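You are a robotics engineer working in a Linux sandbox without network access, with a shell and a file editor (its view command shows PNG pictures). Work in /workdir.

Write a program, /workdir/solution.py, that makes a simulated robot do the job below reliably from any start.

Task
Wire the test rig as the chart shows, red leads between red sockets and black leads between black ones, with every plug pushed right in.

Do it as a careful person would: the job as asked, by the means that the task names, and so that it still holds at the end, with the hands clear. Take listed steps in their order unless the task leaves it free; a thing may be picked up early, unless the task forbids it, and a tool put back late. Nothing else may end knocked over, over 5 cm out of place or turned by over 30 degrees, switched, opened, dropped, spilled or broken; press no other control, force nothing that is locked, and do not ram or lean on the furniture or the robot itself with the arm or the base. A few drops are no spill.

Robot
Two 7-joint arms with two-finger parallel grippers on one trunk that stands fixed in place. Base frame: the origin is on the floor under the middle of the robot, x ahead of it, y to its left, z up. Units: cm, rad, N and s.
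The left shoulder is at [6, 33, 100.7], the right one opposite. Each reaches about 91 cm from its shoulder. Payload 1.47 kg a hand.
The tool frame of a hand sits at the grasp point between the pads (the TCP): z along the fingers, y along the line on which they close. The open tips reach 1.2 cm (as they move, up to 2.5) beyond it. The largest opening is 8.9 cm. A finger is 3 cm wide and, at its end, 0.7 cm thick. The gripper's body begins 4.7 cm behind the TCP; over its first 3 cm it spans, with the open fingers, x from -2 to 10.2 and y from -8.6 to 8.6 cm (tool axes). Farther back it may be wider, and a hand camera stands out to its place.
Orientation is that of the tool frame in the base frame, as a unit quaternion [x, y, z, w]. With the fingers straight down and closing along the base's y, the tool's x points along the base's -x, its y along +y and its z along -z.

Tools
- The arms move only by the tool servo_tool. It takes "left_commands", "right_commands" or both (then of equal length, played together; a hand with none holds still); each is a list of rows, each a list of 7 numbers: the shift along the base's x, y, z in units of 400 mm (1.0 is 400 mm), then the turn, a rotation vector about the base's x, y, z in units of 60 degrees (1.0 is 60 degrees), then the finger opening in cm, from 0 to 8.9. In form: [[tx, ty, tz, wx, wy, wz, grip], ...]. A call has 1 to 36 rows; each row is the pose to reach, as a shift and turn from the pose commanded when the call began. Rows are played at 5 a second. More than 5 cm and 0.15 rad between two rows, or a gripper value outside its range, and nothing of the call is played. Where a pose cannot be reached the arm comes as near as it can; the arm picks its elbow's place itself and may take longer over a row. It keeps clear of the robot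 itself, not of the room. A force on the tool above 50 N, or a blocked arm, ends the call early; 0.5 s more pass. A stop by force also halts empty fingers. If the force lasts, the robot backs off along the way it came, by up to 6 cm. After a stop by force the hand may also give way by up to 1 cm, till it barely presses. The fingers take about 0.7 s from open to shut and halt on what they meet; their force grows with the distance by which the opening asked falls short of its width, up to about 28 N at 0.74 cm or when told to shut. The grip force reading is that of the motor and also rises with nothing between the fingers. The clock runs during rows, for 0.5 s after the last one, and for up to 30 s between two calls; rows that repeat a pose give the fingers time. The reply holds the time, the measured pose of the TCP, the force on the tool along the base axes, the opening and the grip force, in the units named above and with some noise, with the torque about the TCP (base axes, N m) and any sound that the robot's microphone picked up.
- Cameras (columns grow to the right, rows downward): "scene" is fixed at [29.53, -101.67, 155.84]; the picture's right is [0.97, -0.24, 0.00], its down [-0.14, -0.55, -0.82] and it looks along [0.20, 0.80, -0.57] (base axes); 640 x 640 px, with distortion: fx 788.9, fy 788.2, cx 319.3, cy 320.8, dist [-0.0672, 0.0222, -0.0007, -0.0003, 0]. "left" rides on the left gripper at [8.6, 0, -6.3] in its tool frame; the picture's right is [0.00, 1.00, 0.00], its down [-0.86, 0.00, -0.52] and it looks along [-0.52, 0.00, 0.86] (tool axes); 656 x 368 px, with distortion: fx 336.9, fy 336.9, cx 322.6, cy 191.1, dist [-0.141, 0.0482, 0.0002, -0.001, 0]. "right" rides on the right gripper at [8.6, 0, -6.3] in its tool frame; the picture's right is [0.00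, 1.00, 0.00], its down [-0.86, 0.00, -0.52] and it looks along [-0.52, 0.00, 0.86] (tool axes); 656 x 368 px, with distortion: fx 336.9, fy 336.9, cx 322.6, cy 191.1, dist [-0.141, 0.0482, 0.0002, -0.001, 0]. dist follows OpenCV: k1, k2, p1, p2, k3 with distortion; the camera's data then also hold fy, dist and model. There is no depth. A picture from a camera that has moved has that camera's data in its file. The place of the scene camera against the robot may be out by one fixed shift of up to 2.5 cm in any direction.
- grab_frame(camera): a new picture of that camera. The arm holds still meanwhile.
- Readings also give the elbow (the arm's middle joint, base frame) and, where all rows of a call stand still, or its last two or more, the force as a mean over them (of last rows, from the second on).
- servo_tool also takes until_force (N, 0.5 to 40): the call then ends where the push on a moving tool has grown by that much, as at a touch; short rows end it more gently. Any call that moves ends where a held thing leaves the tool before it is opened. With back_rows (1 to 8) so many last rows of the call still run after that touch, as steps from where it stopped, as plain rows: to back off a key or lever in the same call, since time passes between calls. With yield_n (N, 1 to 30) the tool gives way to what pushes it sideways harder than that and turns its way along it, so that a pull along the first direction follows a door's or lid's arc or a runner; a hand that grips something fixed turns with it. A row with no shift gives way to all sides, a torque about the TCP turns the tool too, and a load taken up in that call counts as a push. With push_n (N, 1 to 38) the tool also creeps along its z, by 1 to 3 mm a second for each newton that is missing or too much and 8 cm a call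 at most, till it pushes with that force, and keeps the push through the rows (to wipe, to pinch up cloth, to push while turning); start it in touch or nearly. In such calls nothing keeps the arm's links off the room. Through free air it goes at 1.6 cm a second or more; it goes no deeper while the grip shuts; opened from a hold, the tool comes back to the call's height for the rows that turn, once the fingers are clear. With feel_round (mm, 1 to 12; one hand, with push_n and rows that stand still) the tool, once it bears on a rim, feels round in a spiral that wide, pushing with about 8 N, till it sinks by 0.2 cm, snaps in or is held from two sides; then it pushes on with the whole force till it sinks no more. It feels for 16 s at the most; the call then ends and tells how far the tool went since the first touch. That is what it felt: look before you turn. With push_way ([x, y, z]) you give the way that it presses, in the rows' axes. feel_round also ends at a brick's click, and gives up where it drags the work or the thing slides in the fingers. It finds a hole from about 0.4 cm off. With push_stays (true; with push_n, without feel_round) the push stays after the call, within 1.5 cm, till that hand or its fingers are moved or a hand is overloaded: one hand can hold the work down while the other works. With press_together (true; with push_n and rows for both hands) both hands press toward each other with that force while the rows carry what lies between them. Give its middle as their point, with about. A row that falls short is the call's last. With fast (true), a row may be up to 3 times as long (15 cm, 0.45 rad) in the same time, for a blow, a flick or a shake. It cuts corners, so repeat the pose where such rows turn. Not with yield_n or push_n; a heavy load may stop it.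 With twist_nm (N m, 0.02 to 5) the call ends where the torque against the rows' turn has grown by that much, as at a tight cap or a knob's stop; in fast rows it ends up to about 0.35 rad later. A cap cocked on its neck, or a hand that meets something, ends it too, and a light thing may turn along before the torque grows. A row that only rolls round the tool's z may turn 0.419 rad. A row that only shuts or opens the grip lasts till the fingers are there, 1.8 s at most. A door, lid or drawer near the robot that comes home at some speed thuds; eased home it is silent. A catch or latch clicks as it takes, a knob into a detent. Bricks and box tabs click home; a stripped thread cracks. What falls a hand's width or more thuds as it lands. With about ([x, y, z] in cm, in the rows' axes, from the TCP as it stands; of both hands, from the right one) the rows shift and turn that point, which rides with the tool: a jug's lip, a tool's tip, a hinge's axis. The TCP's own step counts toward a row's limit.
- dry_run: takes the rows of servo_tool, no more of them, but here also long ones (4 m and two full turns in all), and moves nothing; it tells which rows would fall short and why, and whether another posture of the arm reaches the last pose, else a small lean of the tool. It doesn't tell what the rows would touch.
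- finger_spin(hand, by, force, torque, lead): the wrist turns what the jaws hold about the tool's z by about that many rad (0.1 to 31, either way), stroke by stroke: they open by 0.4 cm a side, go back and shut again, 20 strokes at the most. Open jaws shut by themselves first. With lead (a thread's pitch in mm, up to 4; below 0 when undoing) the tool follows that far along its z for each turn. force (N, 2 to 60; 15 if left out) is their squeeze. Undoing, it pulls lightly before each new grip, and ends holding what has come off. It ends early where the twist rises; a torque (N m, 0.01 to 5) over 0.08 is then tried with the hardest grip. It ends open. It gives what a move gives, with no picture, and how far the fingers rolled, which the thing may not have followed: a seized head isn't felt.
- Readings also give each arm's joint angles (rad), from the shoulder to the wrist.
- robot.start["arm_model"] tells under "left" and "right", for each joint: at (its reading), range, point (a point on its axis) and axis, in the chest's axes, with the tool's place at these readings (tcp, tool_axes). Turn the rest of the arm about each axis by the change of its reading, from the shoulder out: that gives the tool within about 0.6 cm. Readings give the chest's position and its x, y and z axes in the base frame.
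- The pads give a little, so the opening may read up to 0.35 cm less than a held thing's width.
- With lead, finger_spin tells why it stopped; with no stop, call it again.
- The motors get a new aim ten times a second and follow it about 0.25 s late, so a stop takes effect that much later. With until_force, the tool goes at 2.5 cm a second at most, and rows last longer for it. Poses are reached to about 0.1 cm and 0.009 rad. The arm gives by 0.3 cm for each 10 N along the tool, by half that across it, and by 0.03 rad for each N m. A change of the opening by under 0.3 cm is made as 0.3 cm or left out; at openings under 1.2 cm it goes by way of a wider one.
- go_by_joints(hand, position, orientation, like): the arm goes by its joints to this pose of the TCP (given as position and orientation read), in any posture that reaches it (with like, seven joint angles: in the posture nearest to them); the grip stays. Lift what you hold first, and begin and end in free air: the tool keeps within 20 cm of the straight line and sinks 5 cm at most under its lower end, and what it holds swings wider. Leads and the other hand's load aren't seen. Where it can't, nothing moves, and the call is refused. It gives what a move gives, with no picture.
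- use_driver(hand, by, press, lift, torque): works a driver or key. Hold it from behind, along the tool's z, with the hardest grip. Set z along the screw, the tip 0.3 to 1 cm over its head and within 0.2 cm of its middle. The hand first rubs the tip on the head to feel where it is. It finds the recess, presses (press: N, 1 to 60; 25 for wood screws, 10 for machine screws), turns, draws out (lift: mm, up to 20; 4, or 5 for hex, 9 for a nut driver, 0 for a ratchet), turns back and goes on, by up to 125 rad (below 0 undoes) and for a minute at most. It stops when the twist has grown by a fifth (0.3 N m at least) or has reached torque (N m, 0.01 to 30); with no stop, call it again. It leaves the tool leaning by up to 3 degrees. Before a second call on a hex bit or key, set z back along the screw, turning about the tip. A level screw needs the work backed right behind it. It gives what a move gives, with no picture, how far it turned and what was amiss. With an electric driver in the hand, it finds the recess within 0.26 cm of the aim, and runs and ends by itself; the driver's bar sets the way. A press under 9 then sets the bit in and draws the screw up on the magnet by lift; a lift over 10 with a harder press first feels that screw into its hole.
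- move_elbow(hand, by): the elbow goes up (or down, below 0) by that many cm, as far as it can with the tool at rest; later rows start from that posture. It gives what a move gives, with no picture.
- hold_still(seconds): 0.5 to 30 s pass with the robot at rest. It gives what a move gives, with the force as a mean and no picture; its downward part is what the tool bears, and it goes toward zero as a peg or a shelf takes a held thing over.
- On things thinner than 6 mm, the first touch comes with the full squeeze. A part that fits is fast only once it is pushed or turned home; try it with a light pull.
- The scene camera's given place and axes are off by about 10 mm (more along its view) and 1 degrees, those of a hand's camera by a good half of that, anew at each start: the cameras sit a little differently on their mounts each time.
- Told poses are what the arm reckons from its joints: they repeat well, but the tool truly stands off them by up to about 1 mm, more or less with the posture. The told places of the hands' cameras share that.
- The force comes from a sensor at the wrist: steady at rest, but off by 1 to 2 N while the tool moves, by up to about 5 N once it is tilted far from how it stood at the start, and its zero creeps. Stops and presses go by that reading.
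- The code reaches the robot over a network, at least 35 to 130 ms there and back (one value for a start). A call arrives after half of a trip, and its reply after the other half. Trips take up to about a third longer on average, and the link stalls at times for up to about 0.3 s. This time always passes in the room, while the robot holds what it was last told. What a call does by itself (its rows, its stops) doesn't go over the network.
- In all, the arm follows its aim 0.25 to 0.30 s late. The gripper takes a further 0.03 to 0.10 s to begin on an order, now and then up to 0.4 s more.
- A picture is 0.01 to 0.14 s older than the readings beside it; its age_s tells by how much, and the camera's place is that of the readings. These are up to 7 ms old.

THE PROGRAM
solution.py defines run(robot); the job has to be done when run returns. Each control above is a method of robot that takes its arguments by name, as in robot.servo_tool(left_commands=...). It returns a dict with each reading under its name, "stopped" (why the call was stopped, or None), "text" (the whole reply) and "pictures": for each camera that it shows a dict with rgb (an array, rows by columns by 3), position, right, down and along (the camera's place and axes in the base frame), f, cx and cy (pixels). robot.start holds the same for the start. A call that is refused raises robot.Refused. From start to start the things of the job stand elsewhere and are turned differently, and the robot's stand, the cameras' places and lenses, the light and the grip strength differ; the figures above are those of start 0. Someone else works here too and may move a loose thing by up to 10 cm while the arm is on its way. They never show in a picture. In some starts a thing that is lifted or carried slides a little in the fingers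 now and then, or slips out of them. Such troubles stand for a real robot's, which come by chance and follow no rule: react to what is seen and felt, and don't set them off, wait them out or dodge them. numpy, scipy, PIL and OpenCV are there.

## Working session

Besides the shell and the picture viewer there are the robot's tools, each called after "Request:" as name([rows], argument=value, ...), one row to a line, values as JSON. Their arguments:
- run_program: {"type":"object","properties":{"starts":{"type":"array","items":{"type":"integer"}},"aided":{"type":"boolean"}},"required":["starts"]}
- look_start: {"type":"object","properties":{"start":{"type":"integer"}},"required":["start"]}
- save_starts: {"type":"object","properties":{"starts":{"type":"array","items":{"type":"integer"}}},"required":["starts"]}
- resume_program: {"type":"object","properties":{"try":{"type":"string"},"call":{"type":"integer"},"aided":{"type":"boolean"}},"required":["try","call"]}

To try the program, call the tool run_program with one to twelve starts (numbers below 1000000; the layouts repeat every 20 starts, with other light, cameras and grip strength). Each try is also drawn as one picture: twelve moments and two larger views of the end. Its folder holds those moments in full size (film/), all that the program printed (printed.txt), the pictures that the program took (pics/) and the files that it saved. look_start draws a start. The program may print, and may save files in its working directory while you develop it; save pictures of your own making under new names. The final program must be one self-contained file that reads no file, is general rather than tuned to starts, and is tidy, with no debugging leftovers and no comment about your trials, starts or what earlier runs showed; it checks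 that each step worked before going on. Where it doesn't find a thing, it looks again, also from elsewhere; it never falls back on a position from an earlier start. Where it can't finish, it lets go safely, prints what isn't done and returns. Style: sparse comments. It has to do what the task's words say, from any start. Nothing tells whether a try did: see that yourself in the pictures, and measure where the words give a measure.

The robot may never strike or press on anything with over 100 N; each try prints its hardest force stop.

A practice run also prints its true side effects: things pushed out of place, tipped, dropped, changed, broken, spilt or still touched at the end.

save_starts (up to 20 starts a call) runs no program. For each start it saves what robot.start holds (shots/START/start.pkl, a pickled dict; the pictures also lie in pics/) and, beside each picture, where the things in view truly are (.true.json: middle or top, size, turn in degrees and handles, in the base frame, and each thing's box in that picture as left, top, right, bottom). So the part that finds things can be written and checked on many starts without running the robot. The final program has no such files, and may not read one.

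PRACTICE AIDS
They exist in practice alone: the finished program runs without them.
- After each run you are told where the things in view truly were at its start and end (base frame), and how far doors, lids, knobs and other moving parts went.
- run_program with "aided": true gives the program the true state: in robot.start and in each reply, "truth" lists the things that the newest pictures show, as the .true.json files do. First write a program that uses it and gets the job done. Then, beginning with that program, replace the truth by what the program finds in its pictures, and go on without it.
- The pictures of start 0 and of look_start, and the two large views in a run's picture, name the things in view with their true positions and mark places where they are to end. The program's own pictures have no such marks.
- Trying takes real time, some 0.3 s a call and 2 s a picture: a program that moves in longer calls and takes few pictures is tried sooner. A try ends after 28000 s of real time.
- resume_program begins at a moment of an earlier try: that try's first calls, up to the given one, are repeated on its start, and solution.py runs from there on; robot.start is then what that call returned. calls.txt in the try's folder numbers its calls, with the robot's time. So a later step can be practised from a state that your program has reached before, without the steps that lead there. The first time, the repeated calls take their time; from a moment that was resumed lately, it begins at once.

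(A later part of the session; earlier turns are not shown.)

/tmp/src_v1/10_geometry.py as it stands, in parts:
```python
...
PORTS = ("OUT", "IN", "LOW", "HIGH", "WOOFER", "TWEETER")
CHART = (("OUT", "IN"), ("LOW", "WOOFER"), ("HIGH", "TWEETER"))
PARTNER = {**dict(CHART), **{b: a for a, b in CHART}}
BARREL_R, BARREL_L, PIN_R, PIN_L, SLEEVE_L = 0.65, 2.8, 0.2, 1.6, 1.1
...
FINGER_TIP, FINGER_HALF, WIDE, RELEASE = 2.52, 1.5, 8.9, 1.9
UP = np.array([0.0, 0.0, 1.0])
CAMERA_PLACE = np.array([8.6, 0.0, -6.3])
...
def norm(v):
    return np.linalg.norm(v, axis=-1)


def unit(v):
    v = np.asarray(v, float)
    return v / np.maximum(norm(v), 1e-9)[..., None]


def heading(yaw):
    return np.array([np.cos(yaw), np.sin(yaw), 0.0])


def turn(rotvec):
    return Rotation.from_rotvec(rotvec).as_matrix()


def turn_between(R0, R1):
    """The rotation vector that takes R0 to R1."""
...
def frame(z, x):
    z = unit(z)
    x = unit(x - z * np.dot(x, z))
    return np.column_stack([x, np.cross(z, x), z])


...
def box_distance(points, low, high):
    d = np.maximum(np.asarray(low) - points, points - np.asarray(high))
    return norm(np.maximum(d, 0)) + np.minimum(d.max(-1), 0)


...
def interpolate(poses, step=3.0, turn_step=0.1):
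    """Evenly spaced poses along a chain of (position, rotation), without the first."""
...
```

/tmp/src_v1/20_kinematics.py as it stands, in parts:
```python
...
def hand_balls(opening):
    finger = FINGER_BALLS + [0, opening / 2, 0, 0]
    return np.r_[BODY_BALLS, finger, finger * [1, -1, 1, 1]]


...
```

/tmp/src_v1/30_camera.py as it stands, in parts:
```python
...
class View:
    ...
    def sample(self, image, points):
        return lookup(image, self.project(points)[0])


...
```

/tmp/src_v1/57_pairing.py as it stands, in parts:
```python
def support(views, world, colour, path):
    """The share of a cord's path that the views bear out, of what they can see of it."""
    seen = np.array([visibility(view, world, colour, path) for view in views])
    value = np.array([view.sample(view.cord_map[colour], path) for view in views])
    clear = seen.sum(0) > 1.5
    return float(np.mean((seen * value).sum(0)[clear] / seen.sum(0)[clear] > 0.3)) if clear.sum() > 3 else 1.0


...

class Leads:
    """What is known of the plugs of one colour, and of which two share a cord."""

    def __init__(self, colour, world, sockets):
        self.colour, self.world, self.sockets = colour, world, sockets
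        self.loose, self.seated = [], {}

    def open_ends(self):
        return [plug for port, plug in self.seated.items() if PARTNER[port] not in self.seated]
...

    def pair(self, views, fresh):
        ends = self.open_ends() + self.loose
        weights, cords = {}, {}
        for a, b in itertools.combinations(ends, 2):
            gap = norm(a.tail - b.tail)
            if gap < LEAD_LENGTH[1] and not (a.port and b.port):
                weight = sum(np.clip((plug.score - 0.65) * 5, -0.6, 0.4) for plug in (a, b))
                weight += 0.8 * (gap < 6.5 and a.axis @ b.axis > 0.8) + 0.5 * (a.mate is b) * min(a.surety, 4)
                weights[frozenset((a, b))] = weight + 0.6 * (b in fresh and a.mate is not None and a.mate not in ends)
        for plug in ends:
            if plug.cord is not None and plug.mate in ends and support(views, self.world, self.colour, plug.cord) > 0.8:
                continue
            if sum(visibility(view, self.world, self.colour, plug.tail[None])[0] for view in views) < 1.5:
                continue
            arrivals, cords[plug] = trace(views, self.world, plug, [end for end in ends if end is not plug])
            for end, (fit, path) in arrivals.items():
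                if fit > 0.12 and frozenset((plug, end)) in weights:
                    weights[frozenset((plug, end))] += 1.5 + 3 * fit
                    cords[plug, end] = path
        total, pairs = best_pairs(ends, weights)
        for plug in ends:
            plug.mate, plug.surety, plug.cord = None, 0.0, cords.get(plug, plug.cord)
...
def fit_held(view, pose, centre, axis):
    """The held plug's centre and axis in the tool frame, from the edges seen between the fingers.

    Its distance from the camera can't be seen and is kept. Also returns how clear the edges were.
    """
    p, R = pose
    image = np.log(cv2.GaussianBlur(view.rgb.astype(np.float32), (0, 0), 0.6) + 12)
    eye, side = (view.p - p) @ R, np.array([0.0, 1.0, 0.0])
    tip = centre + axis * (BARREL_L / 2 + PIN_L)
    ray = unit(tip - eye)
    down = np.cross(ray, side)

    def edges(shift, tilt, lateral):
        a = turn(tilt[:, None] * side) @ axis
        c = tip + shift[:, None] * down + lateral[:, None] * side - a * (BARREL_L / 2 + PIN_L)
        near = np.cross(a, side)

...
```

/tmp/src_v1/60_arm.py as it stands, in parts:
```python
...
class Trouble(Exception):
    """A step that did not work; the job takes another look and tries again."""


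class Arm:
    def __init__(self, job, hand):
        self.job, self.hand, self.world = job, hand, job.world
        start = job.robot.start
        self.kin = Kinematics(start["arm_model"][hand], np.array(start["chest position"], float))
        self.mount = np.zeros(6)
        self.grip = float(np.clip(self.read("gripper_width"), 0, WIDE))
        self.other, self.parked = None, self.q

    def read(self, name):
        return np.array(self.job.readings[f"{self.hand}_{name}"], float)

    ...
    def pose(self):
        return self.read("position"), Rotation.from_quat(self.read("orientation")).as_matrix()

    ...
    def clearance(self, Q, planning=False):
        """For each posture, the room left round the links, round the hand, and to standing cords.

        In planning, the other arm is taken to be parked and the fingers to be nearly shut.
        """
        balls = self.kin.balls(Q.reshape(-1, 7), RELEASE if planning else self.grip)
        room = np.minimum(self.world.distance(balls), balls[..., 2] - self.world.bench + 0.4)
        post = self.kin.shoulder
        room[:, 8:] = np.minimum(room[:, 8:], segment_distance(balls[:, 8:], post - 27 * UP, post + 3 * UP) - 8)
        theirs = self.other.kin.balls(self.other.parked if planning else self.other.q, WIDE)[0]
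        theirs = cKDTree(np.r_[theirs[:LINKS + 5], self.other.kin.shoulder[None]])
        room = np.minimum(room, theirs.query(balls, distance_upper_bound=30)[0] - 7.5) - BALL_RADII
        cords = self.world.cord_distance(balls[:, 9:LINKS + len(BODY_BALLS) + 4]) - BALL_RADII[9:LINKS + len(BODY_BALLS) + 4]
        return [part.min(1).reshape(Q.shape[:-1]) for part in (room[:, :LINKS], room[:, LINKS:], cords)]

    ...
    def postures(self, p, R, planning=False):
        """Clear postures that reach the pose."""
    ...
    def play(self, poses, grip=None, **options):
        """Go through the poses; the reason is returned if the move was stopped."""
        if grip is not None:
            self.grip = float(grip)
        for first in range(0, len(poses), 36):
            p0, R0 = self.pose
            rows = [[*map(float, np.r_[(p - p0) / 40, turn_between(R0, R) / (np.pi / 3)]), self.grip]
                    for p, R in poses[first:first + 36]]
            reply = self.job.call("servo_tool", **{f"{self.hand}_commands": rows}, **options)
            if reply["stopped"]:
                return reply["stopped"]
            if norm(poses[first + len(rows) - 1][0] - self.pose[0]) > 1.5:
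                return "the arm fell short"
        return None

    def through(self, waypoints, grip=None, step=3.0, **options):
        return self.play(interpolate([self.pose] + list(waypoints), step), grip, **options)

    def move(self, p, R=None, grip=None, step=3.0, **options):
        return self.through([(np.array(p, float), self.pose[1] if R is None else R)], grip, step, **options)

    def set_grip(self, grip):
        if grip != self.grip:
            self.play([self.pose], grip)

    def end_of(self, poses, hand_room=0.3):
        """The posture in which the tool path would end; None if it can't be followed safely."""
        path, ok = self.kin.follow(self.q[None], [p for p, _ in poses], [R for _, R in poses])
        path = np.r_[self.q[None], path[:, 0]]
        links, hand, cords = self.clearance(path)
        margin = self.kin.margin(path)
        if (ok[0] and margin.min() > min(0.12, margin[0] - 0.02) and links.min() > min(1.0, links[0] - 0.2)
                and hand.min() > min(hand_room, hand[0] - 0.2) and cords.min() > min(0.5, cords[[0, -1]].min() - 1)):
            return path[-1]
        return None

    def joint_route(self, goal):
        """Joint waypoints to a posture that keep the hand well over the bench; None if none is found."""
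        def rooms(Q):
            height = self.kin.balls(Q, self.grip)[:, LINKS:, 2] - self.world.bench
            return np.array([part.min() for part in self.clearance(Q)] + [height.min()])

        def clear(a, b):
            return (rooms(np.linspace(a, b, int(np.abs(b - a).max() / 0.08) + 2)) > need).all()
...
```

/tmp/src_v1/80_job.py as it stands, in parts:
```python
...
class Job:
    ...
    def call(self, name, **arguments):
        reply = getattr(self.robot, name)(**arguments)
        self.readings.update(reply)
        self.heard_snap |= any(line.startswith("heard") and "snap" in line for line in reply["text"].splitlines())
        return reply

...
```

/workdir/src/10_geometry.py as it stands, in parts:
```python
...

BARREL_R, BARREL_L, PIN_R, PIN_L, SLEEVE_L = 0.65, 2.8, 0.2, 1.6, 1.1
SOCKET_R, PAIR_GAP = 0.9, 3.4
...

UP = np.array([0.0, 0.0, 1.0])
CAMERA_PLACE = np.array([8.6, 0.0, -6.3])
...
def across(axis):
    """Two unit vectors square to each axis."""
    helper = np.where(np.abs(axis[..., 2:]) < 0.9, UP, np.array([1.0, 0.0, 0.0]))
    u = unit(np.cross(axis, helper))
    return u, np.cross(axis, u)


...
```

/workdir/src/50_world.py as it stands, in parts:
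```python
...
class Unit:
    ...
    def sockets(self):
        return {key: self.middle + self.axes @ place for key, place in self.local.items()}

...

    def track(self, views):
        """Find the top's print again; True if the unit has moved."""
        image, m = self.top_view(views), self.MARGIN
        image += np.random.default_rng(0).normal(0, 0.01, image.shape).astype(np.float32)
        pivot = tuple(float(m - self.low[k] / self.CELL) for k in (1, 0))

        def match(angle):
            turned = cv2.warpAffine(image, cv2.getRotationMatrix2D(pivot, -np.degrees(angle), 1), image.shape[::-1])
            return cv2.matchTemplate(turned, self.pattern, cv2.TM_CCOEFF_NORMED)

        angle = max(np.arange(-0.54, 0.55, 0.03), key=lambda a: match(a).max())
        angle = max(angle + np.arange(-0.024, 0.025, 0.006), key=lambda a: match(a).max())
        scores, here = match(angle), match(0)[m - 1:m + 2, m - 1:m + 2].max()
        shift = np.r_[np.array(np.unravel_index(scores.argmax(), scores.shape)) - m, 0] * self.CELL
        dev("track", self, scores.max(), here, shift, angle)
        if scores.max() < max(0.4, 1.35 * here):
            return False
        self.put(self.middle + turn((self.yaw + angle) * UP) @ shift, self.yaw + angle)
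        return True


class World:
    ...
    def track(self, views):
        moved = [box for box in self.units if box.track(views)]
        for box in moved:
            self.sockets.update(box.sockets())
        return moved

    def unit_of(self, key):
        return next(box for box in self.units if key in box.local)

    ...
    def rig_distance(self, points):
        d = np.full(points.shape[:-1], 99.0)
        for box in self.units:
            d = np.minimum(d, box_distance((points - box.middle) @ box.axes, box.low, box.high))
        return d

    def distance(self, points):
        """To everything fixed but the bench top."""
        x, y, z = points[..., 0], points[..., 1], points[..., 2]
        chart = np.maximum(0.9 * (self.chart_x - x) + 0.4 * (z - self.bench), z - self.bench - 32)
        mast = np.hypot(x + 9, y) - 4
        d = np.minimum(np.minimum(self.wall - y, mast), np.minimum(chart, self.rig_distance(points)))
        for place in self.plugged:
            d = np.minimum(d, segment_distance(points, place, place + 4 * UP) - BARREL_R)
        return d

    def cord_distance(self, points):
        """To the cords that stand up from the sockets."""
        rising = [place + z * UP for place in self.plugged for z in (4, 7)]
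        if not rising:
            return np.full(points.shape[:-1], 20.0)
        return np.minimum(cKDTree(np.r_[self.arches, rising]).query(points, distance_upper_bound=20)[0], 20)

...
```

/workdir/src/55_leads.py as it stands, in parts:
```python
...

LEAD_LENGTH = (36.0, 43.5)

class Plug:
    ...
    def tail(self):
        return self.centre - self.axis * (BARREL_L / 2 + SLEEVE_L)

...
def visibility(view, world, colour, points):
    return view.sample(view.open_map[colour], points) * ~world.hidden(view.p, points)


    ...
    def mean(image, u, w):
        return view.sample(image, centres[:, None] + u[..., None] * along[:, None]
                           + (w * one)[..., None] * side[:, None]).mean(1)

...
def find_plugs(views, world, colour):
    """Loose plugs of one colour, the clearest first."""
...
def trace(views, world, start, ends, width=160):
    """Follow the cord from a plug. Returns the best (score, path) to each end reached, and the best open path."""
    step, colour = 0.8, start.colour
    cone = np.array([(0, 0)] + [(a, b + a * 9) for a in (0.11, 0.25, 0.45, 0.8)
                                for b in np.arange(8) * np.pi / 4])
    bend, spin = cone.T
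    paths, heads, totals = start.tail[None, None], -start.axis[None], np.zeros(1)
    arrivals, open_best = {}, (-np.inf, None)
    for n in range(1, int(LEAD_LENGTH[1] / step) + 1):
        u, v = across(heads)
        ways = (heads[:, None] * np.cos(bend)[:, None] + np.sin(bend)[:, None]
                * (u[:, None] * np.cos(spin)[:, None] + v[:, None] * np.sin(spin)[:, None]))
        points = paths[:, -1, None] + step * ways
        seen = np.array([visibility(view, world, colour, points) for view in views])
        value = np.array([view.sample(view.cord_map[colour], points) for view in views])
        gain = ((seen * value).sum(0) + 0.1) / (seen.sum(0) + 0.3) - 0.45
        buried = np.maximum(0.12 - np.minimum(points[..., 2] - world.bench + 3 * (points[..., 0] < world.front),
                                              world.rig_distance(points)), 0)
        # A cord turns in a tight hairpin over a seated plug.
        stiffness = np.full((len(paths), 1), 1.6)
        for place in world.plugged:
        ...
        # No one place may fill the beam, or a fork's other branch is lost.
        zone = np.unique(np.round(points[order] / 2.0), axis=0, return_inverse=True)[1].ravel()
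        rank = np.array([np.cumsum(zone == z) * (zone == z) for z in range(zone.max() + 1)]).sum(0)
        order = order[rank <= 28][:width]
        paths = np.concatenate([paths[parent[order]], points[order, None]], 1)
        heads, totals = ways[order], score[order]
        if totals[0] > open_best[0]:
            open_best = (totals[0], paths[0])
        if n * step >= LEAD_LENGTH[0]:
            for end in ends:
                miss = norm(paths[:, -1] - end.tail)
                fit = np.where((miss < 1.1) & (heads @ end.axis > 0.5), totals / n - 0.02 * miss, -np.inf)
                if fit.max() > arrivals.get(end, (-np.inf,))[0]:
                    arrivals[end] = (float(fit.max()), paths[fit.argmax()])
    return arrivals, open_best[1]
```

View /workdir/runs/008_start2/seen04.jpg

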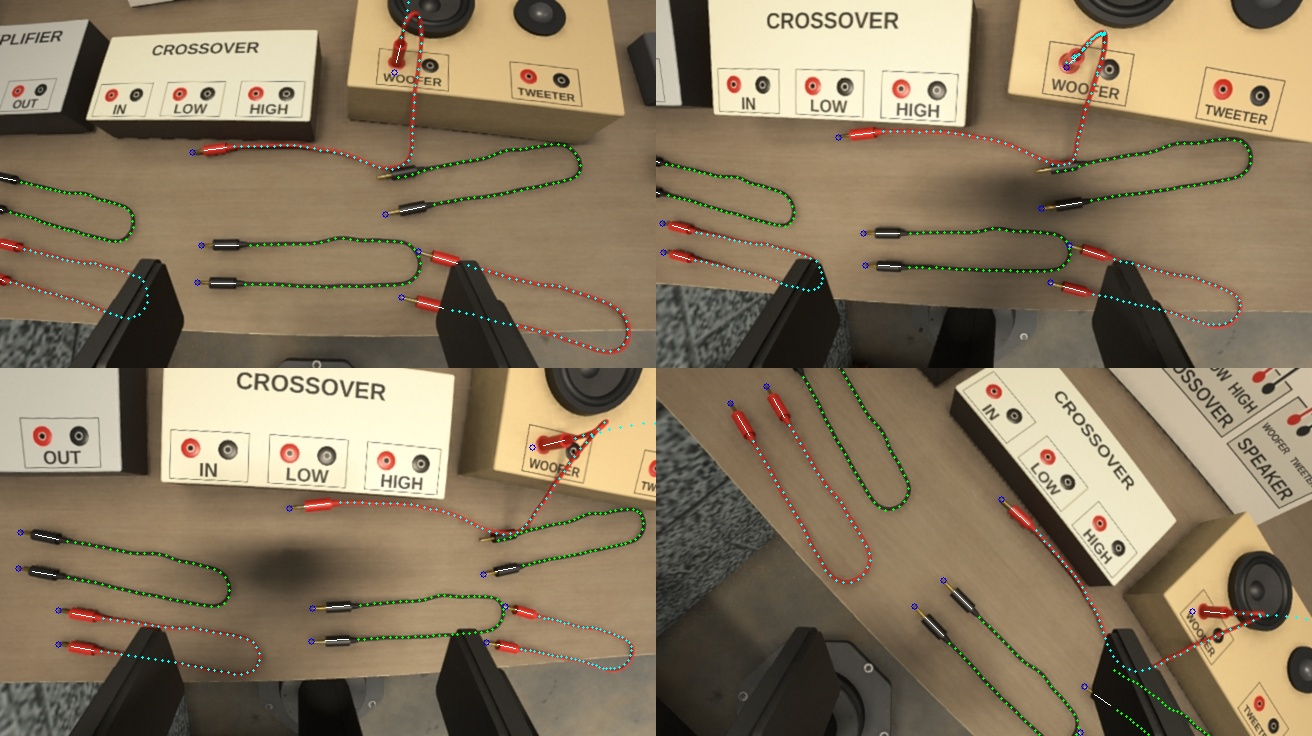

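View /workdir/runs/008_start2/film/06_739s.png

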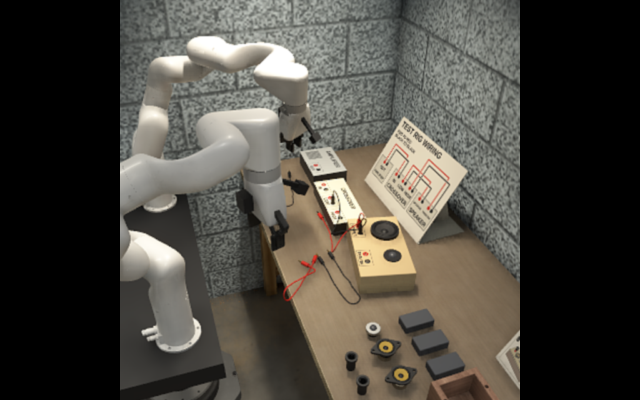

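```bash
cd /workdir
python3 - <<'E'
import re
p='src/50_world.py'; s=open(p).read()
s=s.replace("if scores.max() < max(0.4, 1.35 * here):","if scores.max() < max(0.42, here + 0.25):")
s=s.replace('''    def track(self, views):
        moved = [box for box in self.units if box.track(views)]
        for box in moved:
            self.sockets.update(box.sockets())
        return moved
''','''    def track(self, views, units):
        """Follow those of the units that have moved; True if there are any."""
        moved = [box for box in units if box.track(views)]
        for box in moved:
            self.sockets.update(box.sockets())
        return bool(moved)
''')
open(p,'w').write(s)

p='src/55_leads.py'; s=open(p).read()
s=s.replace("LEAD_LENGTH = (36.0, 43.5)","CORD_LENGTH, CORD_STEP = 40.0, 0.8")
s=s.replace("step, colour = 0.8, start.colour","colour, shortest = start.colour, CORD_LENGTH - (9 if start.port else 4)")
s=s.replace("int(LEAD_LENGTH[1] / step) + 1","int((CORD_LENGTH + 3.5) / CORD_STEP) + 1")
s=s.replace("paths[:, -1, None] + step * ways","paths[:, -1, None] + CORD_STEP * ways")
s=s.replace("if n * step >= LEAD_LENGTH[0]:","if n * CORD_STEP >= shortest:")
open(p,'w').write(s)

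p='src/10_geometry.py'; s=open(p).read()
s=s.replace("BARREL_R, BARREL_L, PIN_R, PIN_L, SLEEVE_L = 0.65, 2.8, 0.2, 1.6, 1.1","BARREL_R, BARREL_L, PIN_R, PIN_L, SLEEVE_R, SLEEVE_L = 0.65, 2.8, 0.2, 1.6, 0.3, 1.1")
s=s.replace("UP = np.array([0.0, 0.0, 1.0])","AHEAD, LEFT, UP = np.eye(3)")
s=s.replace("UP, np.array([1.0, 0.0, 0.0]))","UP, AHEAD)")
open(p,'w').write(s)

p='src/57_pairing.py'; s=open(p).read()
a=s.index("class Leads:"); b=s.index("    def pair(self, views, fresh):")
s=s[:a]+'''def lies_over(views, world, red, black):
    """Where two cords cross on the bench: above 0 if the red one is on top, below 0 if the black one is."""
    fine = [np.array([np.interp(np.arange(0, len(cord) - 1, 0.125), np.arange(len(cord)), column)
                      for column in cord.T]).T for cord in (red, black)]
    gaps = cKDTree(fine[1][:, :2]).query(fine[0][:, :2])[0]
    votes = 0
    for i in np.flatnonzero((gaps < 0.15) & (gaps == ndimage.minimum_filter1d(gaps, 25))):
        piece = fine[0][max(i - 14, 0):i + 15]
        side = unit(np.cross(piece[-1] - piece[0], UP))
        band = piece[:, None] + np.linspace(-0.35, 0.35, 7)[:, None] * side
        dips = []
        for view in views:
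            if visibility(view, world, "red", piece).min() > 0.9:
                rgb = view.sample(view.rgb, band).astype(float)
                glow = (rgb[..., 0] - rgb[..., 1]).max(1)
                dips.append(glow.min() / max(np.percentile(glow, 70), 1))
        if dips:
            dev("crossing", piece[len(piece) // 2], np.array(dips))
            votes += 1 if np.median(dips) > 0.6 else -1
    return votes


class Leads:
    """What is known of the plugs of one colour, and of which two share a cord."""

    def __init__(self, colour, world):
        self.colour, self.world = colour, world
        self.loose, self.seated = [], {}

    def open_ends(self):
        return [plug for port, plug in self.seated.items() if PARTNER[port] not in self.seated]

    def seat(self, plug, port):
        self.loose.remove(plug)
        plug.port, plug.cord, self.seated[port] = port, None, plug
        self.world.filled.add((port, self.colour))

    def unseat(self, plug):
        self.world.filled.remove((plug.port, self.colour))
        del self.seated[plug.port]
        plug.port = None
        self.loose.append(plug)

    def in_sight(self, views, point):
        return sum(visibility(view, self.world, self.colour, point[None])[0] for view in views) > 1.5

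    def is_empty(self, views, socket):
        """Whether at least two slanting views agree that no plug stands in a socket."""
        barrel = socket + np.outer([1.8, 2.2, 2.6], UP)
        values = [view.sample(view.plug_map[self.colour], barrel).mean() for view in views
                  if unit(view.p - socket)[2] < 0.9 and norm(view.p - socket) < 48
                  and view.sample(view.free, barrel).min() > 0.99]
        return len(values) >= 2 and max(values) < 0.2

    def update(self, views):
        for port, plug in list(self.seated.items()):
            socket = self.world.sockets[port, self.colour]
            plug.centre, plug.axis = socket + BARREL_L / 2 * UP, -UP
            if self.is_empty(views, socket):
                print(f"The {self.colour} plug is no longer in {port}.")
                self.unseat(plug)
        most = len(PORTS) + 3 - len(self.seated)
        fresh = [plug for plug in find_plugs(views, self.world, self.colour) if plug.score > 0.55][:most]
        kept = []
        for old in self.loose:
            same = [new for new in fresh if norm(new.centre - old.centre) < 1.2 and new.axis @ old.axis > 0.85]
            sight = sum(visibility(view, self.world, self.colour, np.array([old.tail, old.tip])).min() > 0.9
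                        and norm(view.p - old.centre) < 46 for view in views)
            if same:
                fresh.remove(same[0])
                if sight >= 2 or same[0].score > old.score:
                    old.centre, old.axis, old.score = same[0].centre, same[0].axis, same[0].score
            if same or sight < 2:
                kept.append(old)
        self.loose = sorted(kept + fresh, key=lambda plug: -plug.score)[:most]
        self.pair(views, fresh)
        for a, b in CHART:
            if a in self.seated and b in self.seated:
                self.follow_arch(views, self.seated[a], self.seated[b])

    def follow_arch(self, views, a, b):
        """Trace the cord of a finished lead, from both ends where it can't be followed all the way."""
        ends = [end for end in (a, b) if self.in_sight(views, end.tail)]
        if all(end.cord is not None and support(views, self.world, self.colour, end.cord) > 0.8 for end in ends):
            return
        for end in ends:
            other = b if end is a else a
            arrivals, end.cord = trace(views, self.world, end, [other] + self.loose)
            dev("arch", end, other, arrivals)
            if other in arrivals:
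                end.cord, other.cord = arrivals[other][1], arrivals[other][1][::-1]
                return

'''+s[b:]
s=s.replace("if gap < LEAD_LENGTH[1] and not","if gap < CORD_LENGTH + 3 and not")
s=s.replace("            if sum(visibility(view, self.world, self.colour, plug.tail[None])[0] for view in views) < 1.5:\n","            if not self.in_sight(views, plug.tail):\n")
s=s.replace("    eye, side = (view.p - p) @ R, np.array([0.0, 1.0, 0.0])\n","    eye, side = (view.p - p) @ R, np.eye(3)[1]\n")
open(p,'w').write(s)

p='src/60_arm.py'; s=open(p).read()
s=s.replace('''tries again."""

''','''tries again."""


class Missing(Trouble):
    """Something was not found; the next look is taken from elsewhere."""

''',1)
s=s.replace("        self.other, self.parked = None, self.q\n","        self.other, self.parked, self.mishaps = None, self.q, 0\n")
s=s.replace('''        room = np.minimum(self.world.distance(balls), balls[..., 2] - self.world.bench + 0.4)
''','''        over_bench = balls[..., 2] - self.world.bench + np.where(np.arange(len(BALL_RADII)) < LINKS, -1.5, 0.4)
        room = np.minimum(self.world.distance(balls), over_bench)
''')
s=s.replace('''        cords = self.world.cord_distance(balls[:, 9:LINKS + len(BODY_BALLS) + 4]) - BALL_RADII[9:LINKS + len(BODY_BALLS) + 4]
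''','''        bulky = slice(9, LINKS + len(BODY_BALLS) + 4)
        cords = self.world.cord_distance(balls[:, bulky]) - BALL_RADII[bulky]
''')
s=s.replace('''            reply = self.job.call("servo_tool", **{f"{self.hand}_commands": rows}, **options)
            if reply["stopped"]:
                return reply["stopped"]
            if norm(poses[first + len(rows) - 1][0] - self.pose[0]) > 1.5:
                return "the arm fell short"
        return None

    def through(self, waypoints, grip=None, step=3.0, **options):
        return self.play(interpolate([self.pose] + list(waypoints), step), grip, **options)

    def move(self, p, R=None, grip=None, step=3.0, **options):
        return self.through([(np.array(p, float), self.pose[1] if R is None else R)], grip, step, **options)
''','''            try:
                reply = self.job.call("servo_tool", **{f"{self.hand}_commands": rows}, **options)
            except self.job.robot.Refused as refusal:
                return str(refusal)
            if reply["stopped"]:
                return reply["stopped"]
            if norm(poses[first + len(rows) - 1][0] - self.pose[0]) > 1.5:
                return "the arm fell short"
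        return None

    def move(self, p, R=None, grip=None, step=3.0, **options):
        goal = (np.array(p, float), self.pose[1] if R is None else R)
        return self.play(interpolate([self.pose, goal], step), grip, **options)

    def feel_through(self, waypoints, force=5.0):
        """Go through waypoints and stop at a touch. Legs are short, since the force's zero drifts with tilt."""
        for p, R in interpolate([self.pose] + list(waypoints), 40.0, 0.7):
            stopped = self.move(p, R, step=1.5, until_force=force)
            if stopped:
                return stopped
        return None

    def get_clear(self):
        """Raise the hand from among the plugs and cords, trying other ways out where it meets something."""
        for attempt in range(8):
            p, R = self.pose
            rise = self.world.bench + 17 - self.kin.balls(self.q, self.grip)[0, LINKS:, 2].min()
            if rise < 1.5:
                return
            asides = [0 * UP, -3 * R[:, 2], -4 * AHEAD, 3 * R[:, 1], -3 * R[:, 1], -8 * AHEAD, 2 * R[:, 2]]
            routes = [[(p + aside, R), (p + aside + rise * UP, R)] for aside in asides]
            safe = [route for route in routes if self.end_of(interpolate([self.pose] + route)) is not None] or routes
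            if self.feel_through(safe[attempt % len(safe)]):
                self.move(self.pose[0] + 2 * unit(p - self.pose[0]), until_force=5)
''')
open(p,'w').write(s)
E
cat > src/70_plan.py <<'E'
# ---------------------------------------------------------------- planning

LOOK_HEIGHT, SHOULDER_ROOM = 11.0, 0.4
REACH = BARREL_L / 2 + PIN_L
WIDTHS = {"barrel": (1.05, 1.45), "ends": (2.2, 3.1), "cord": (0.1, 0.8)}


class Grasp:
    """A pinch on a plug's barrel, its ends or its cord. `centre` and `axis` of what is held are in the tool frame.

    `slack` is how far short of its pose the hand may stop and still take hold.
    """

    def __init__(self, kind, centre, axis, p, R, retreat, opening, slack):
        self.kind, self.p, self.R, self.retreat, self.opening, self.slack = kind, p, R, retreat, opening, slack
        self.centre, self.axis = (centre - p) @ R, axis @ R
        self.cost, self.trail = 0.0, 0.0

    @property
    def tip(self):
        return self.centre + REACH * self.axis

    def holds(self, width):
        return WIDTHS[self.kind][0] < width < WIDTHS[self.kind][1]

    def follow(self, plug):
        """Go along with the plug to its newly measured place."""
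        change = turn(np.cross(self.R @ self.axis, plug.axis))
        self.R, self.retreat = change @ self.R, change @ self.retreat
        self.p = plug.centre - self.R @ self.centre

    def settle(self, pose):
        """The fingers have closed at this pose and drawn the thing between them."""
        centre = self.p + self.R @ self.centre
        self.p, self.R = pose
        self.centre = (centre - self.p) @ self.R * [1, 0, 1]

    def contact(self):
        """The length of the barrel that lies between the pads."""
        line = self.centre + np.linspace(-0.5, 0.5, 28)[:, None] * BARREL_L * self.axis
        return BARREL_L * np.mean((np.abs(line[:, 0]) < FINGER_HALF) & (line[:, 2] < FINGER_TIP - 0.03))

    def tip_room(self, world):
        """How much farther the fingertips could go before they touch the bench or a unit."""
        tips = self.p + np.array([[x, side * (self.opening / 2 + y), FINGER_TIP] for x in (-1.5, 0, 1.5)
                                  for side in (-1, 1) for y in (0, 0.7)]) @ self.R.T
        depths = np.arange(-0.3, 1.0, 0.03)
        tips = tips - depths[:, None, None] * self.retreat
        free = np.minimum(world.bench_distance(tips), world.rig_distance(tips)).min(1) > 0
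        return depths[-1 if free.all() else free.argmin()]

    def over(self, place, yaw, height):
        """The tool pose that has the pin upright, its tip `height` over a place."""
        R = frame(-UP, heading(yaw)) @ frame(self.axis, UP).T
        return place + height * UP - R @ self.tip, R

    def sighting(self, place, yaw, height):
        """The pose with the pin upright and its tip `height` up the camera's line of sight to a place."""
        p, R = self.over(place, yaw, 0)
        ray = R @ (self.tip - CAMERA_PLACE)
        return p + ray * height / ray[2], R

    def hover(self, socket, yaw):
        return self.sighting(socket + 1.6 * heading(yaw), yaw, 3.0)

    def lying(self, place, yaw):
        """The tool pose that has the held thing level at a place, with the hand over it."""
        R = frame(heading(yaw), -UP) @ frame(self.axis, UP).T
        return place - R @ self.centre, R


def way_in(axis, roll):
    return turn(axis * roll) @ frame(axis, 1e-3 * AHEAD - UP)[:, 0]


def side_grasp(kind, centre, axis, roll, lean, opening, depth):
    """The hand leans toward the cord, the fingers just short of the barrel's shoulder and `depth` past its axis."""
    inward = way_in(axis, roll)
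    R = frame(np.cos(lean) * inward + np.sin(lean) * axis, -axis)
    along = BARREL_L / 2 - SHOULDER_ROOM - FINGER_TIP * np.sin(lean) - FINGER_HALF * np.cos(lean)
    inset = depth - FINGER_TIP * np.cos(lean) - FINGER_HALF * np.sin(lean)
    return Grasp(kind, centre, axis, centre + along * axis + inset * inward, R, -inward, opening, max(depth - 0.12, 0.2))


def end_grasp(plug, roll, side, offset):
    """The fingertips rest on the pin and the sleeve; this needs no room beside the plug."""
    inward = way_in(plug.axis, roll)
    R = frame(inward, side * np.cross(plug.axis, inward))
    p = plug.centre - (FINGER_TIP + SLEEVE_R) * inward + offset * R[:, 0]
    return Grasp("ends", plug.centre, plug.axis, p, R, -inward, 4.2, 0.25)


def hand_distance(points, opening):
    """From points in the tool frame to the hand."""
    folded = np.concatenate([points[..., :1], np.abs(points[..., 1:2]) - opening / 2, points[..., 2:]], -1)
    balls = hand_balls(opening)
    balls = balls[balls[:, 2] < -1]
    return np.min([box_distance(folded, (-FINGER_HALF, 0, -0.8), (FINGER_HALF, 0.7, FINGER_TIP)),
                   box_distance(folded, (-0.7, 0, -1.8), (0.7, 1.35, 1.8)),
                   (norm(points[..., None, :] - balls[:, :3]) - balls[:, 3]).min(-1)], 0)


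def hand_room(world, poses, opening):
    """The least room between the hand and fixed things, but for that under the fingertips."""
    balls = hand_balls(opening)
    centres = np.array([p + balls[:, :3] @ R.T for p, R in poses])
    room = np.minimum(world.distance(centres), world.bench_distance(centres)) - balls[:, 3]
    return (room + 0.4 * (balls[:, 2] > 1.5)).min()


def clutter_near(plug, plugs, bench, spot):
    """Rows of (x, y, z, radius, harm) for the plugs and cords round a spot on a plug or its cord."""
    rows = [np.zeros((0, 5))]
    for other in plugs:
        if other is not plug or norm(spot - plug.centre) > 3:
            line = other.centre + np.outer([-2, -0.8, -0.4, 0, 0.4, 0.8, 1.8, 2.4, 2.8], other.axis)
            rows.append(np.c_[line, [0.3] + [BARREL_R] * 5 + [PIN_R] * 3, [3] + [5] * 5 + [3] * 3])
        if other.cord is not None and len(other.cord) > 1:
            cord = np.r_[other.cord, 0.5 * (other.cord[1:] + other.cord[:-1])]
            if other is plug or other.mate is plug:
                cord = cord[norm(cord - spot) > 2.8]
            low = np.abs(cord[:, 2] - bench) < 0.7
            cord[low, 2] = bench + 0.2
            rows.append(np.c_[cord, np.full(len(cord), 0.2), np.where(low, 2.5, 1.2)])
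    rows = np.concatenate(rows)
    return rows[norm(rows[:, :3] - spot) < 18]


def risk(world, grasp, clutter, failed):
    """What a grasp costs for the things near it and for failures at like poses; infinite if there is no room."""
    way = grasp.p + np.arange(0, 8, 1.3)[:, None] * grasp.retreat
    room = hand_room(world, [(p, grasp.R) for p in way], grasp.opening)
    if room < 0.15 or grasp.tip_room(world) < 0.03:
        return np.inf
    cost = 2.5 * max(0, 0.6 - room) * (room < 0.39 or world.rig_distance(grasp.p) < 7)
    cost += sum(2.0 / (1 + (norm(grasp.p - p) + 6 * norm(turn_between(R, grasp.R))) ** 2) for p, R in failed)
    if len(clutter):
        local, margin = (clutter[:, :3] - way[:, None]) @ grasp.R, 0.1 + 1.3 * clutter[:, 3]
        half = grasp.opening / 2
        touched = (margin - hand_distance(local, grasp.opening).min(0)) / 0.4
        caged = (margin - box_distance(local[0], (-1.5, -half, -4.7), (1.5, half, FINGER_TIP))) / 0.4
        cost += max((clutter[:, 4] * np.clip(touched, 0, 1)).max(),
                    (np.maximum(clutter[:, 4], 3.5) * np.clip(caged, 0, 1)).max())
    return cost


def rolls_about(axis, lying):
    if lying:
        return np.array([0, 0.1, -0.1, 0.18, -0.18, 0.26, -0.26])
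    return np.arange(-5, 7) * np.pi / 6 if abs(axis[2]) > 0.5 else np.arange(-4, 5) * 0.3


def cheapest(grasps):
    return sorted((grasp for grasp in grasps if np.isfinite(grasp.cost)), key=lambda grasp: grasp.cost)


def barrel_grasps(world, plug, plugs, failed, least_contact=1.0):
    """Ways to take a plug by its barrel, the cheapest first."""
    clutter = clutter_near(plug, plugs, world.bench, plug.tail)
    lying = abs(plug.centre[2] - world.bench) < 1.3
    styles = [(4 * abs(lean - 0.18) + (2.0 if lying else 0.2) * abs(roll), roll, lean)
              for roll in rolls_about(plug.axis, lying) for lean in (0.18, 0.09, 0.02, 0.28, 0.4)]
    options = []
    for base, roll, lean in sorted(styles):
        if options and base > options[0].cost + 1.0:
            break
        found = []
        for opening, depth in itertools.product((3.0, 2.4, 1.9), (0.8, 0.57, 0.45, 0.33, 0.22)):
            grasp = side_grasp("barrel", plug.centre, plug.axis, roll, lean, opening, depth)
            contact = grasp.contact()
            grasp.cost = base + 0.4 * (3 - opening) + 1.2 * max(0, 2 - contact) + 2.5 * max(0, 0.57 - depth)
            if contact >= least_contact and all(other.cost > grasp.cost for other in found):
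                grasp.cost += risk(world, grasp, clutter, failed)
                found.append(grasp)
        options = cheapest(options + cheapest(found)[:1])
    return options


def end_grasps(world, plug, plugs, failed):
    if abs(plug.axis[2]) > 0.3:
        return []
    clutter = clutter_near(plug, plugs, world.bench, plug.tail)
    options = []
    for roll, side, offset in itertools.product(np.arange(-4, 5) * 0.12, (1, -1), (0, 0.5, -0.5, 0.9, -0.9)):
        grasp = end_grasp(plug, roll, side, offset)
        grasp.cost = 0.7 + 0.8 * abs(roll) + 0.6 * abs(offset) + risk(world, grasp, clutter, failed)
        options.append(grasp)
    return cheapest(options)


def cord_grasps(world, plug, plugs, failed):
    """Ways to pinch the cord that leads from a plug, near its loose end."""
    options = []
    for i in range(3, 0 if plug.cord is None else len(plug.cord) - 2, 2):
        trail = CORD_LENGTH - i * CORD_STEP if plug.port else i * CORD_STEP
        if not 3 < trail < 26:
            continue
        spot, axis = plug.cord[i].copy(), unit(plug.cord[i + 2] - plug.cord[i - 2]) * (1 if plug.port else -1)
        lying = abs(spot[2] - world.bench) < 0.8
        if lying:
            spot[2], axis = world.bench + 0.2, unit(axis * [1, 1, 0])
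        clutter = clutter_near(plug, plugs, world.bench, spot)
        found = []
        for roll, sense in itertools.product([0] if lying else rolls_about(axis, False), (1, -1)):
            grasp = side_grasp("cord", spot, sense * axis, roll, 0, 2.0 if lying else 3.0, 0.14 if lying else 1.0)
            grasp.trail, grasp.axis = trail, sense * grasp.axis
            grasp.cost = 0.8 + 0.15 * trail + 1.5 * (1 - grasp.retreat[2]) + risk(world, grasp, clutter, failed)
            found.append(grasp)
        options += cheapest(found)[:2]
    return cheapest(options)


def carry_route(world, grasp, socket, yaw, swing):
    """Waypoints from the grasp to over a socket. They come from the front, which keeps the cord off the rig."""
    hover, R = grasp.hover(socket, yaw)
    high = socket[2] + (7 if grasp.p[0] < world.row - 4 else 13)
    lifted = grasp.p + 3 * grasp.retreat
    raised, before = (np.r_[p[:2], max(high, lifted[2])] for p in (lifted, socket - 13 * heading(yaw)))
    route = [(lifted, grasp.R), (raised, grasp.R)]
    if swing:
        route.append((0.6 * raised + 0.4 * before, turn(swing * UP) @ grasp.R))
    return route + [(before, turn(0.4 * turn_between(R, route[-1][1])) @ R), (hover + 1.5 * UP, R), (hover, R)]


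def way_out(pose, yaw):
    """Waypoints off a seated plug: back, then fingers down so that no cord stays on them, then up."""
    p, R = pose
    back = p - 2.6 * heading(yaw) + 0.3 * UP
    dipped = turn(0.7 * np.cross(UP, heading(yaw))) @ R
    drawn = back + FINGER_TIP * (R - dipped)[:, 2] - 3.5 * heading(yaw) + 1.5 * UP
    return [(back, R), (drawn, dipped), (drawn - 3 * heading(yaw) + 12 * UP, dipped)]


def ways_to_socket(world, grasp, key):
    """Ways to put a held plug in and leave it, as (cost, yaw, swing, waypoints)."""
    socket, ways = world.sockets[key], []
    for offset in (0, 0.25, -0.25, 0.5, -0.5, 0.8, -0.8):
        yaw = world.unit_of(key).yaw + offset
        seated = grasp.over(socket, yaw, -PIN_L)
        finish = [seated] + way_out(seated, yaw)
        room = hand_room(world, interpolate([grasp.hover(socket, yaw)] + finish[:3], 0.7), RELEASE)
        for swing in (0, 1.5, -1.5) if room > 0.1 else ():
            angle = norm(turn_between(turn(swing * UP) @ grasp.R, seated[1]))
            if angle < 2.6 and not (swing and angle > norm(turn_between(grasp.R, seated[1])) - 0.5):
                ways.append((2 * offset ** 2 + 0.3 * abs(swing) + 3 * max(0, 0.35 - room), yaw, swing,
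                             carry_route(world, grasp, socket, yaw, swing) + finish))
    return ways


def ways_to_bench(world, grasp, pose, clutter, anchor):
    """Ways from a pose to put the held thing down on open bench, as (cost, place, yaw, waypoints).

    `anchor` is the lead's seated plug, if it has one.
    """
    p, R = pose
    here, ways = p + R @ grasp.centre, []
    in_front = here[0] < world.row - 3.5 and here[2] > world.bench
    high = p[2] + 1.5 if in_front and here[2] < world.bench + 3 else max(p[2] + 2, world.bench + 15 + 0.3 * grasp.trail)
    for back, dy, yaw in itertools.product((10, 12.5, 15, 18), (0, 4, -4, 9, -9), np.arange(12) * np.pi / 6):
        place = np.array([world.row - back, min(here[1] + dy, world.wall - 12), world.bench + BARREL_R])
        goal, turned = grasp.lying(place, yaw)
        body = place + np.outer([-1.5, 0, 1.5], heading(yaw))
        cost = max(0, 3 - norm(clutter[:, None, :3] - body).min(initial=9))
        cost += 0.6 * max(0, 7.5 + 0.6 * grasp.trail - world.rig_distance(place))
        cost += 0.08 * norm(place - here) + 0.6 * (1 - np.sin(yaw)) * (grasp.kind == "barrel")
        cost += (0.5 if grasp.kind == "barrel" else 1.5) * norm(turn_between(R, turned))
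        if anchor is not None:
            cost += 2 * max(0, norm(place - 2.5 * heading(yaw) - anchor.tail) - CORD_LENGTH + grasp.trail + 7)
        lifted = p + (high - p[2]) * (grasp.retreat if high < p[2] + 2 else UP)
        ways.append((cost, place, yaw, [(lifted, R), (np.r_[goal[:2], max(high, goal[2] + 1)], turned), (goal + UP, turned)]))
    return sorted(ways, key=lambda way: way[0])


def simulate(arm, starts, paths):
    """A cost for each start posture and tool path; infinite where the arm can't follow."""
    length = max(map(len, paths))
    padded = [path + path[-1:] * (length - len(path)) for path in paths]
    positions = np.array([[p for p, _ in path] for path in padded]).swapaxes(0, 1)
    rotations = np.array([[R for _, R in path] for path in padded]).swapaxes(0, 1)
    Q, ok = arm.kin.follow(np.array(starts), positions, rotations)
    margin = arm.kin.margin(Q).min(0)
    cost = np.full(len(paths), np.inf)
    ok &= margin > 0.13
    if ok.any():
        links, hand, cords = (room.min(0) for room in arm.clearance(Q[:, ok], planning=True))
        travel = np.abs(np.diff(Q[:, ok], axis=0)).sum((0, 2))
        crossing = np.abs(positions[:, ok, 1] - arm.kin.shoulder[1]).max(0) - 45
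        strain = (5 * np.maximum(0.5 - margin[ok], 0) + 0.5 * np.maximum(4 - links, 0) + 0.06 * travel
                  + 0.15 * np.maximum(crossing, 0) + 0.4 * np.clip(0.5 - cords, 0, 3))
        cost[ok] = np.where((links > 0.5) & (hand > 0), strain, np.inf)
    return cost


Plan = namedtuple("Plan", "cost arm posture grasp yaw swing")


def best_plan(arms, grasps, ways):
    """The best arm, posture, grasp and way on; arms are (arm, cost), and ways(grasp) lists the ways on."""
    best = None
    for grasp in grasps:
        look, routes = (grasp.p + LOOK_HEIGHT * grasp.retreat, grasp.R), None
        for arm, extra in arms:
            if (best is not None and best.cost < grasp.cost + extra + 1.2) or norm(grasp.p - arm.kin.shoulder) > 92:
                continue
            if routes is None:
                routes = [(cost, yaw, swing, interpolate([look, (grasp.p, grasp.R)] + route, 5.0, 0.2))
                          for cost, yaw, swing, route in ways(grasp)]
            choices = list(itertools.product(routes, arm.postures(*look, planning=True)[:12]))
            if choices:
                cost = simulate(arm, [posture for _, posture in choices], [route[3] for route, _ in choices])
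                cost += np.array([route[0] for route, _ in choices]) + grasp.cost + extra
                route, posture = choices[cost.argmin()]
                if np.isfinite(cost.min()) and (best is None or cost.min() < best.cost):
                    best = Plan(cost.min(), arm, posture, grasp, route[1], route[2])
    return best


E
python3 - <<'E'
p='/workdir/src/50_world.py'; s=open(p).read()
s=s.replace('''    def distance(self, points):
''','''    def bench_distance(self, points):
        return np.maximum(points[..., 2] - self.bench, self.row - 27 - points[..., 0])

    def distance(self, points):
''')
open(p,'w').write(s)
E
grep -n "front" src/*.py | head -20
```

```text
src/50_world.py:3:# Each unit: its ports, its top's extent about them (back, front, left, right) and its height.
src/50_world.py:17:        back, front, left, right = extent
src/50_world.py:18:        self.low, self.high = np.array([-front, -right, -height]), np.array([back, left, 0.0])
src/50_world.py:72:        self.chart_x, self.front = 200.0, 0.0
src/50_world.py:83:        self.chart_x, self.front = self.row + 12, self.row - 21
src/55_leads.py:132:              | (y < row[:, 1].min() - 16) | (x > world.chart_x - 2) | (x < world.front - 7)] = 0
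src/55_leads.py:167:        buried = np.maximum(0.12 - np.minimum(points[..., 2] - world.bench + 3 * (points[..., 0] < world.front),
src/57_pairing.py:179:        front = contrast(BARREL_L / 2, *arc(BARREL_R, (-0.9, -0.7, -0.5, 0.5, 0.7, 0.9)))
src/57_pairing.py:182:        clear = np.sqrt(np.maximum(np.c_[front[:, 1:].mean(1), -rear[:, 0], pin[:, 2]], 0))
src/70_plan.py:214:    """Waypoints from the grasp to over a socket. They come from the front, which keeps the cord off the rig."""
src/70_plan.py:257:    in_front = here[0] < world.row - 3.5 and here[2] > world.bench
src/70_plan.py:258:    high = p[2] + 1.5 if in_front and here[2] < world.bench + 3 else max(p[2] + 2, world.bench + 15 + 0.3 * grasp.trail)
```

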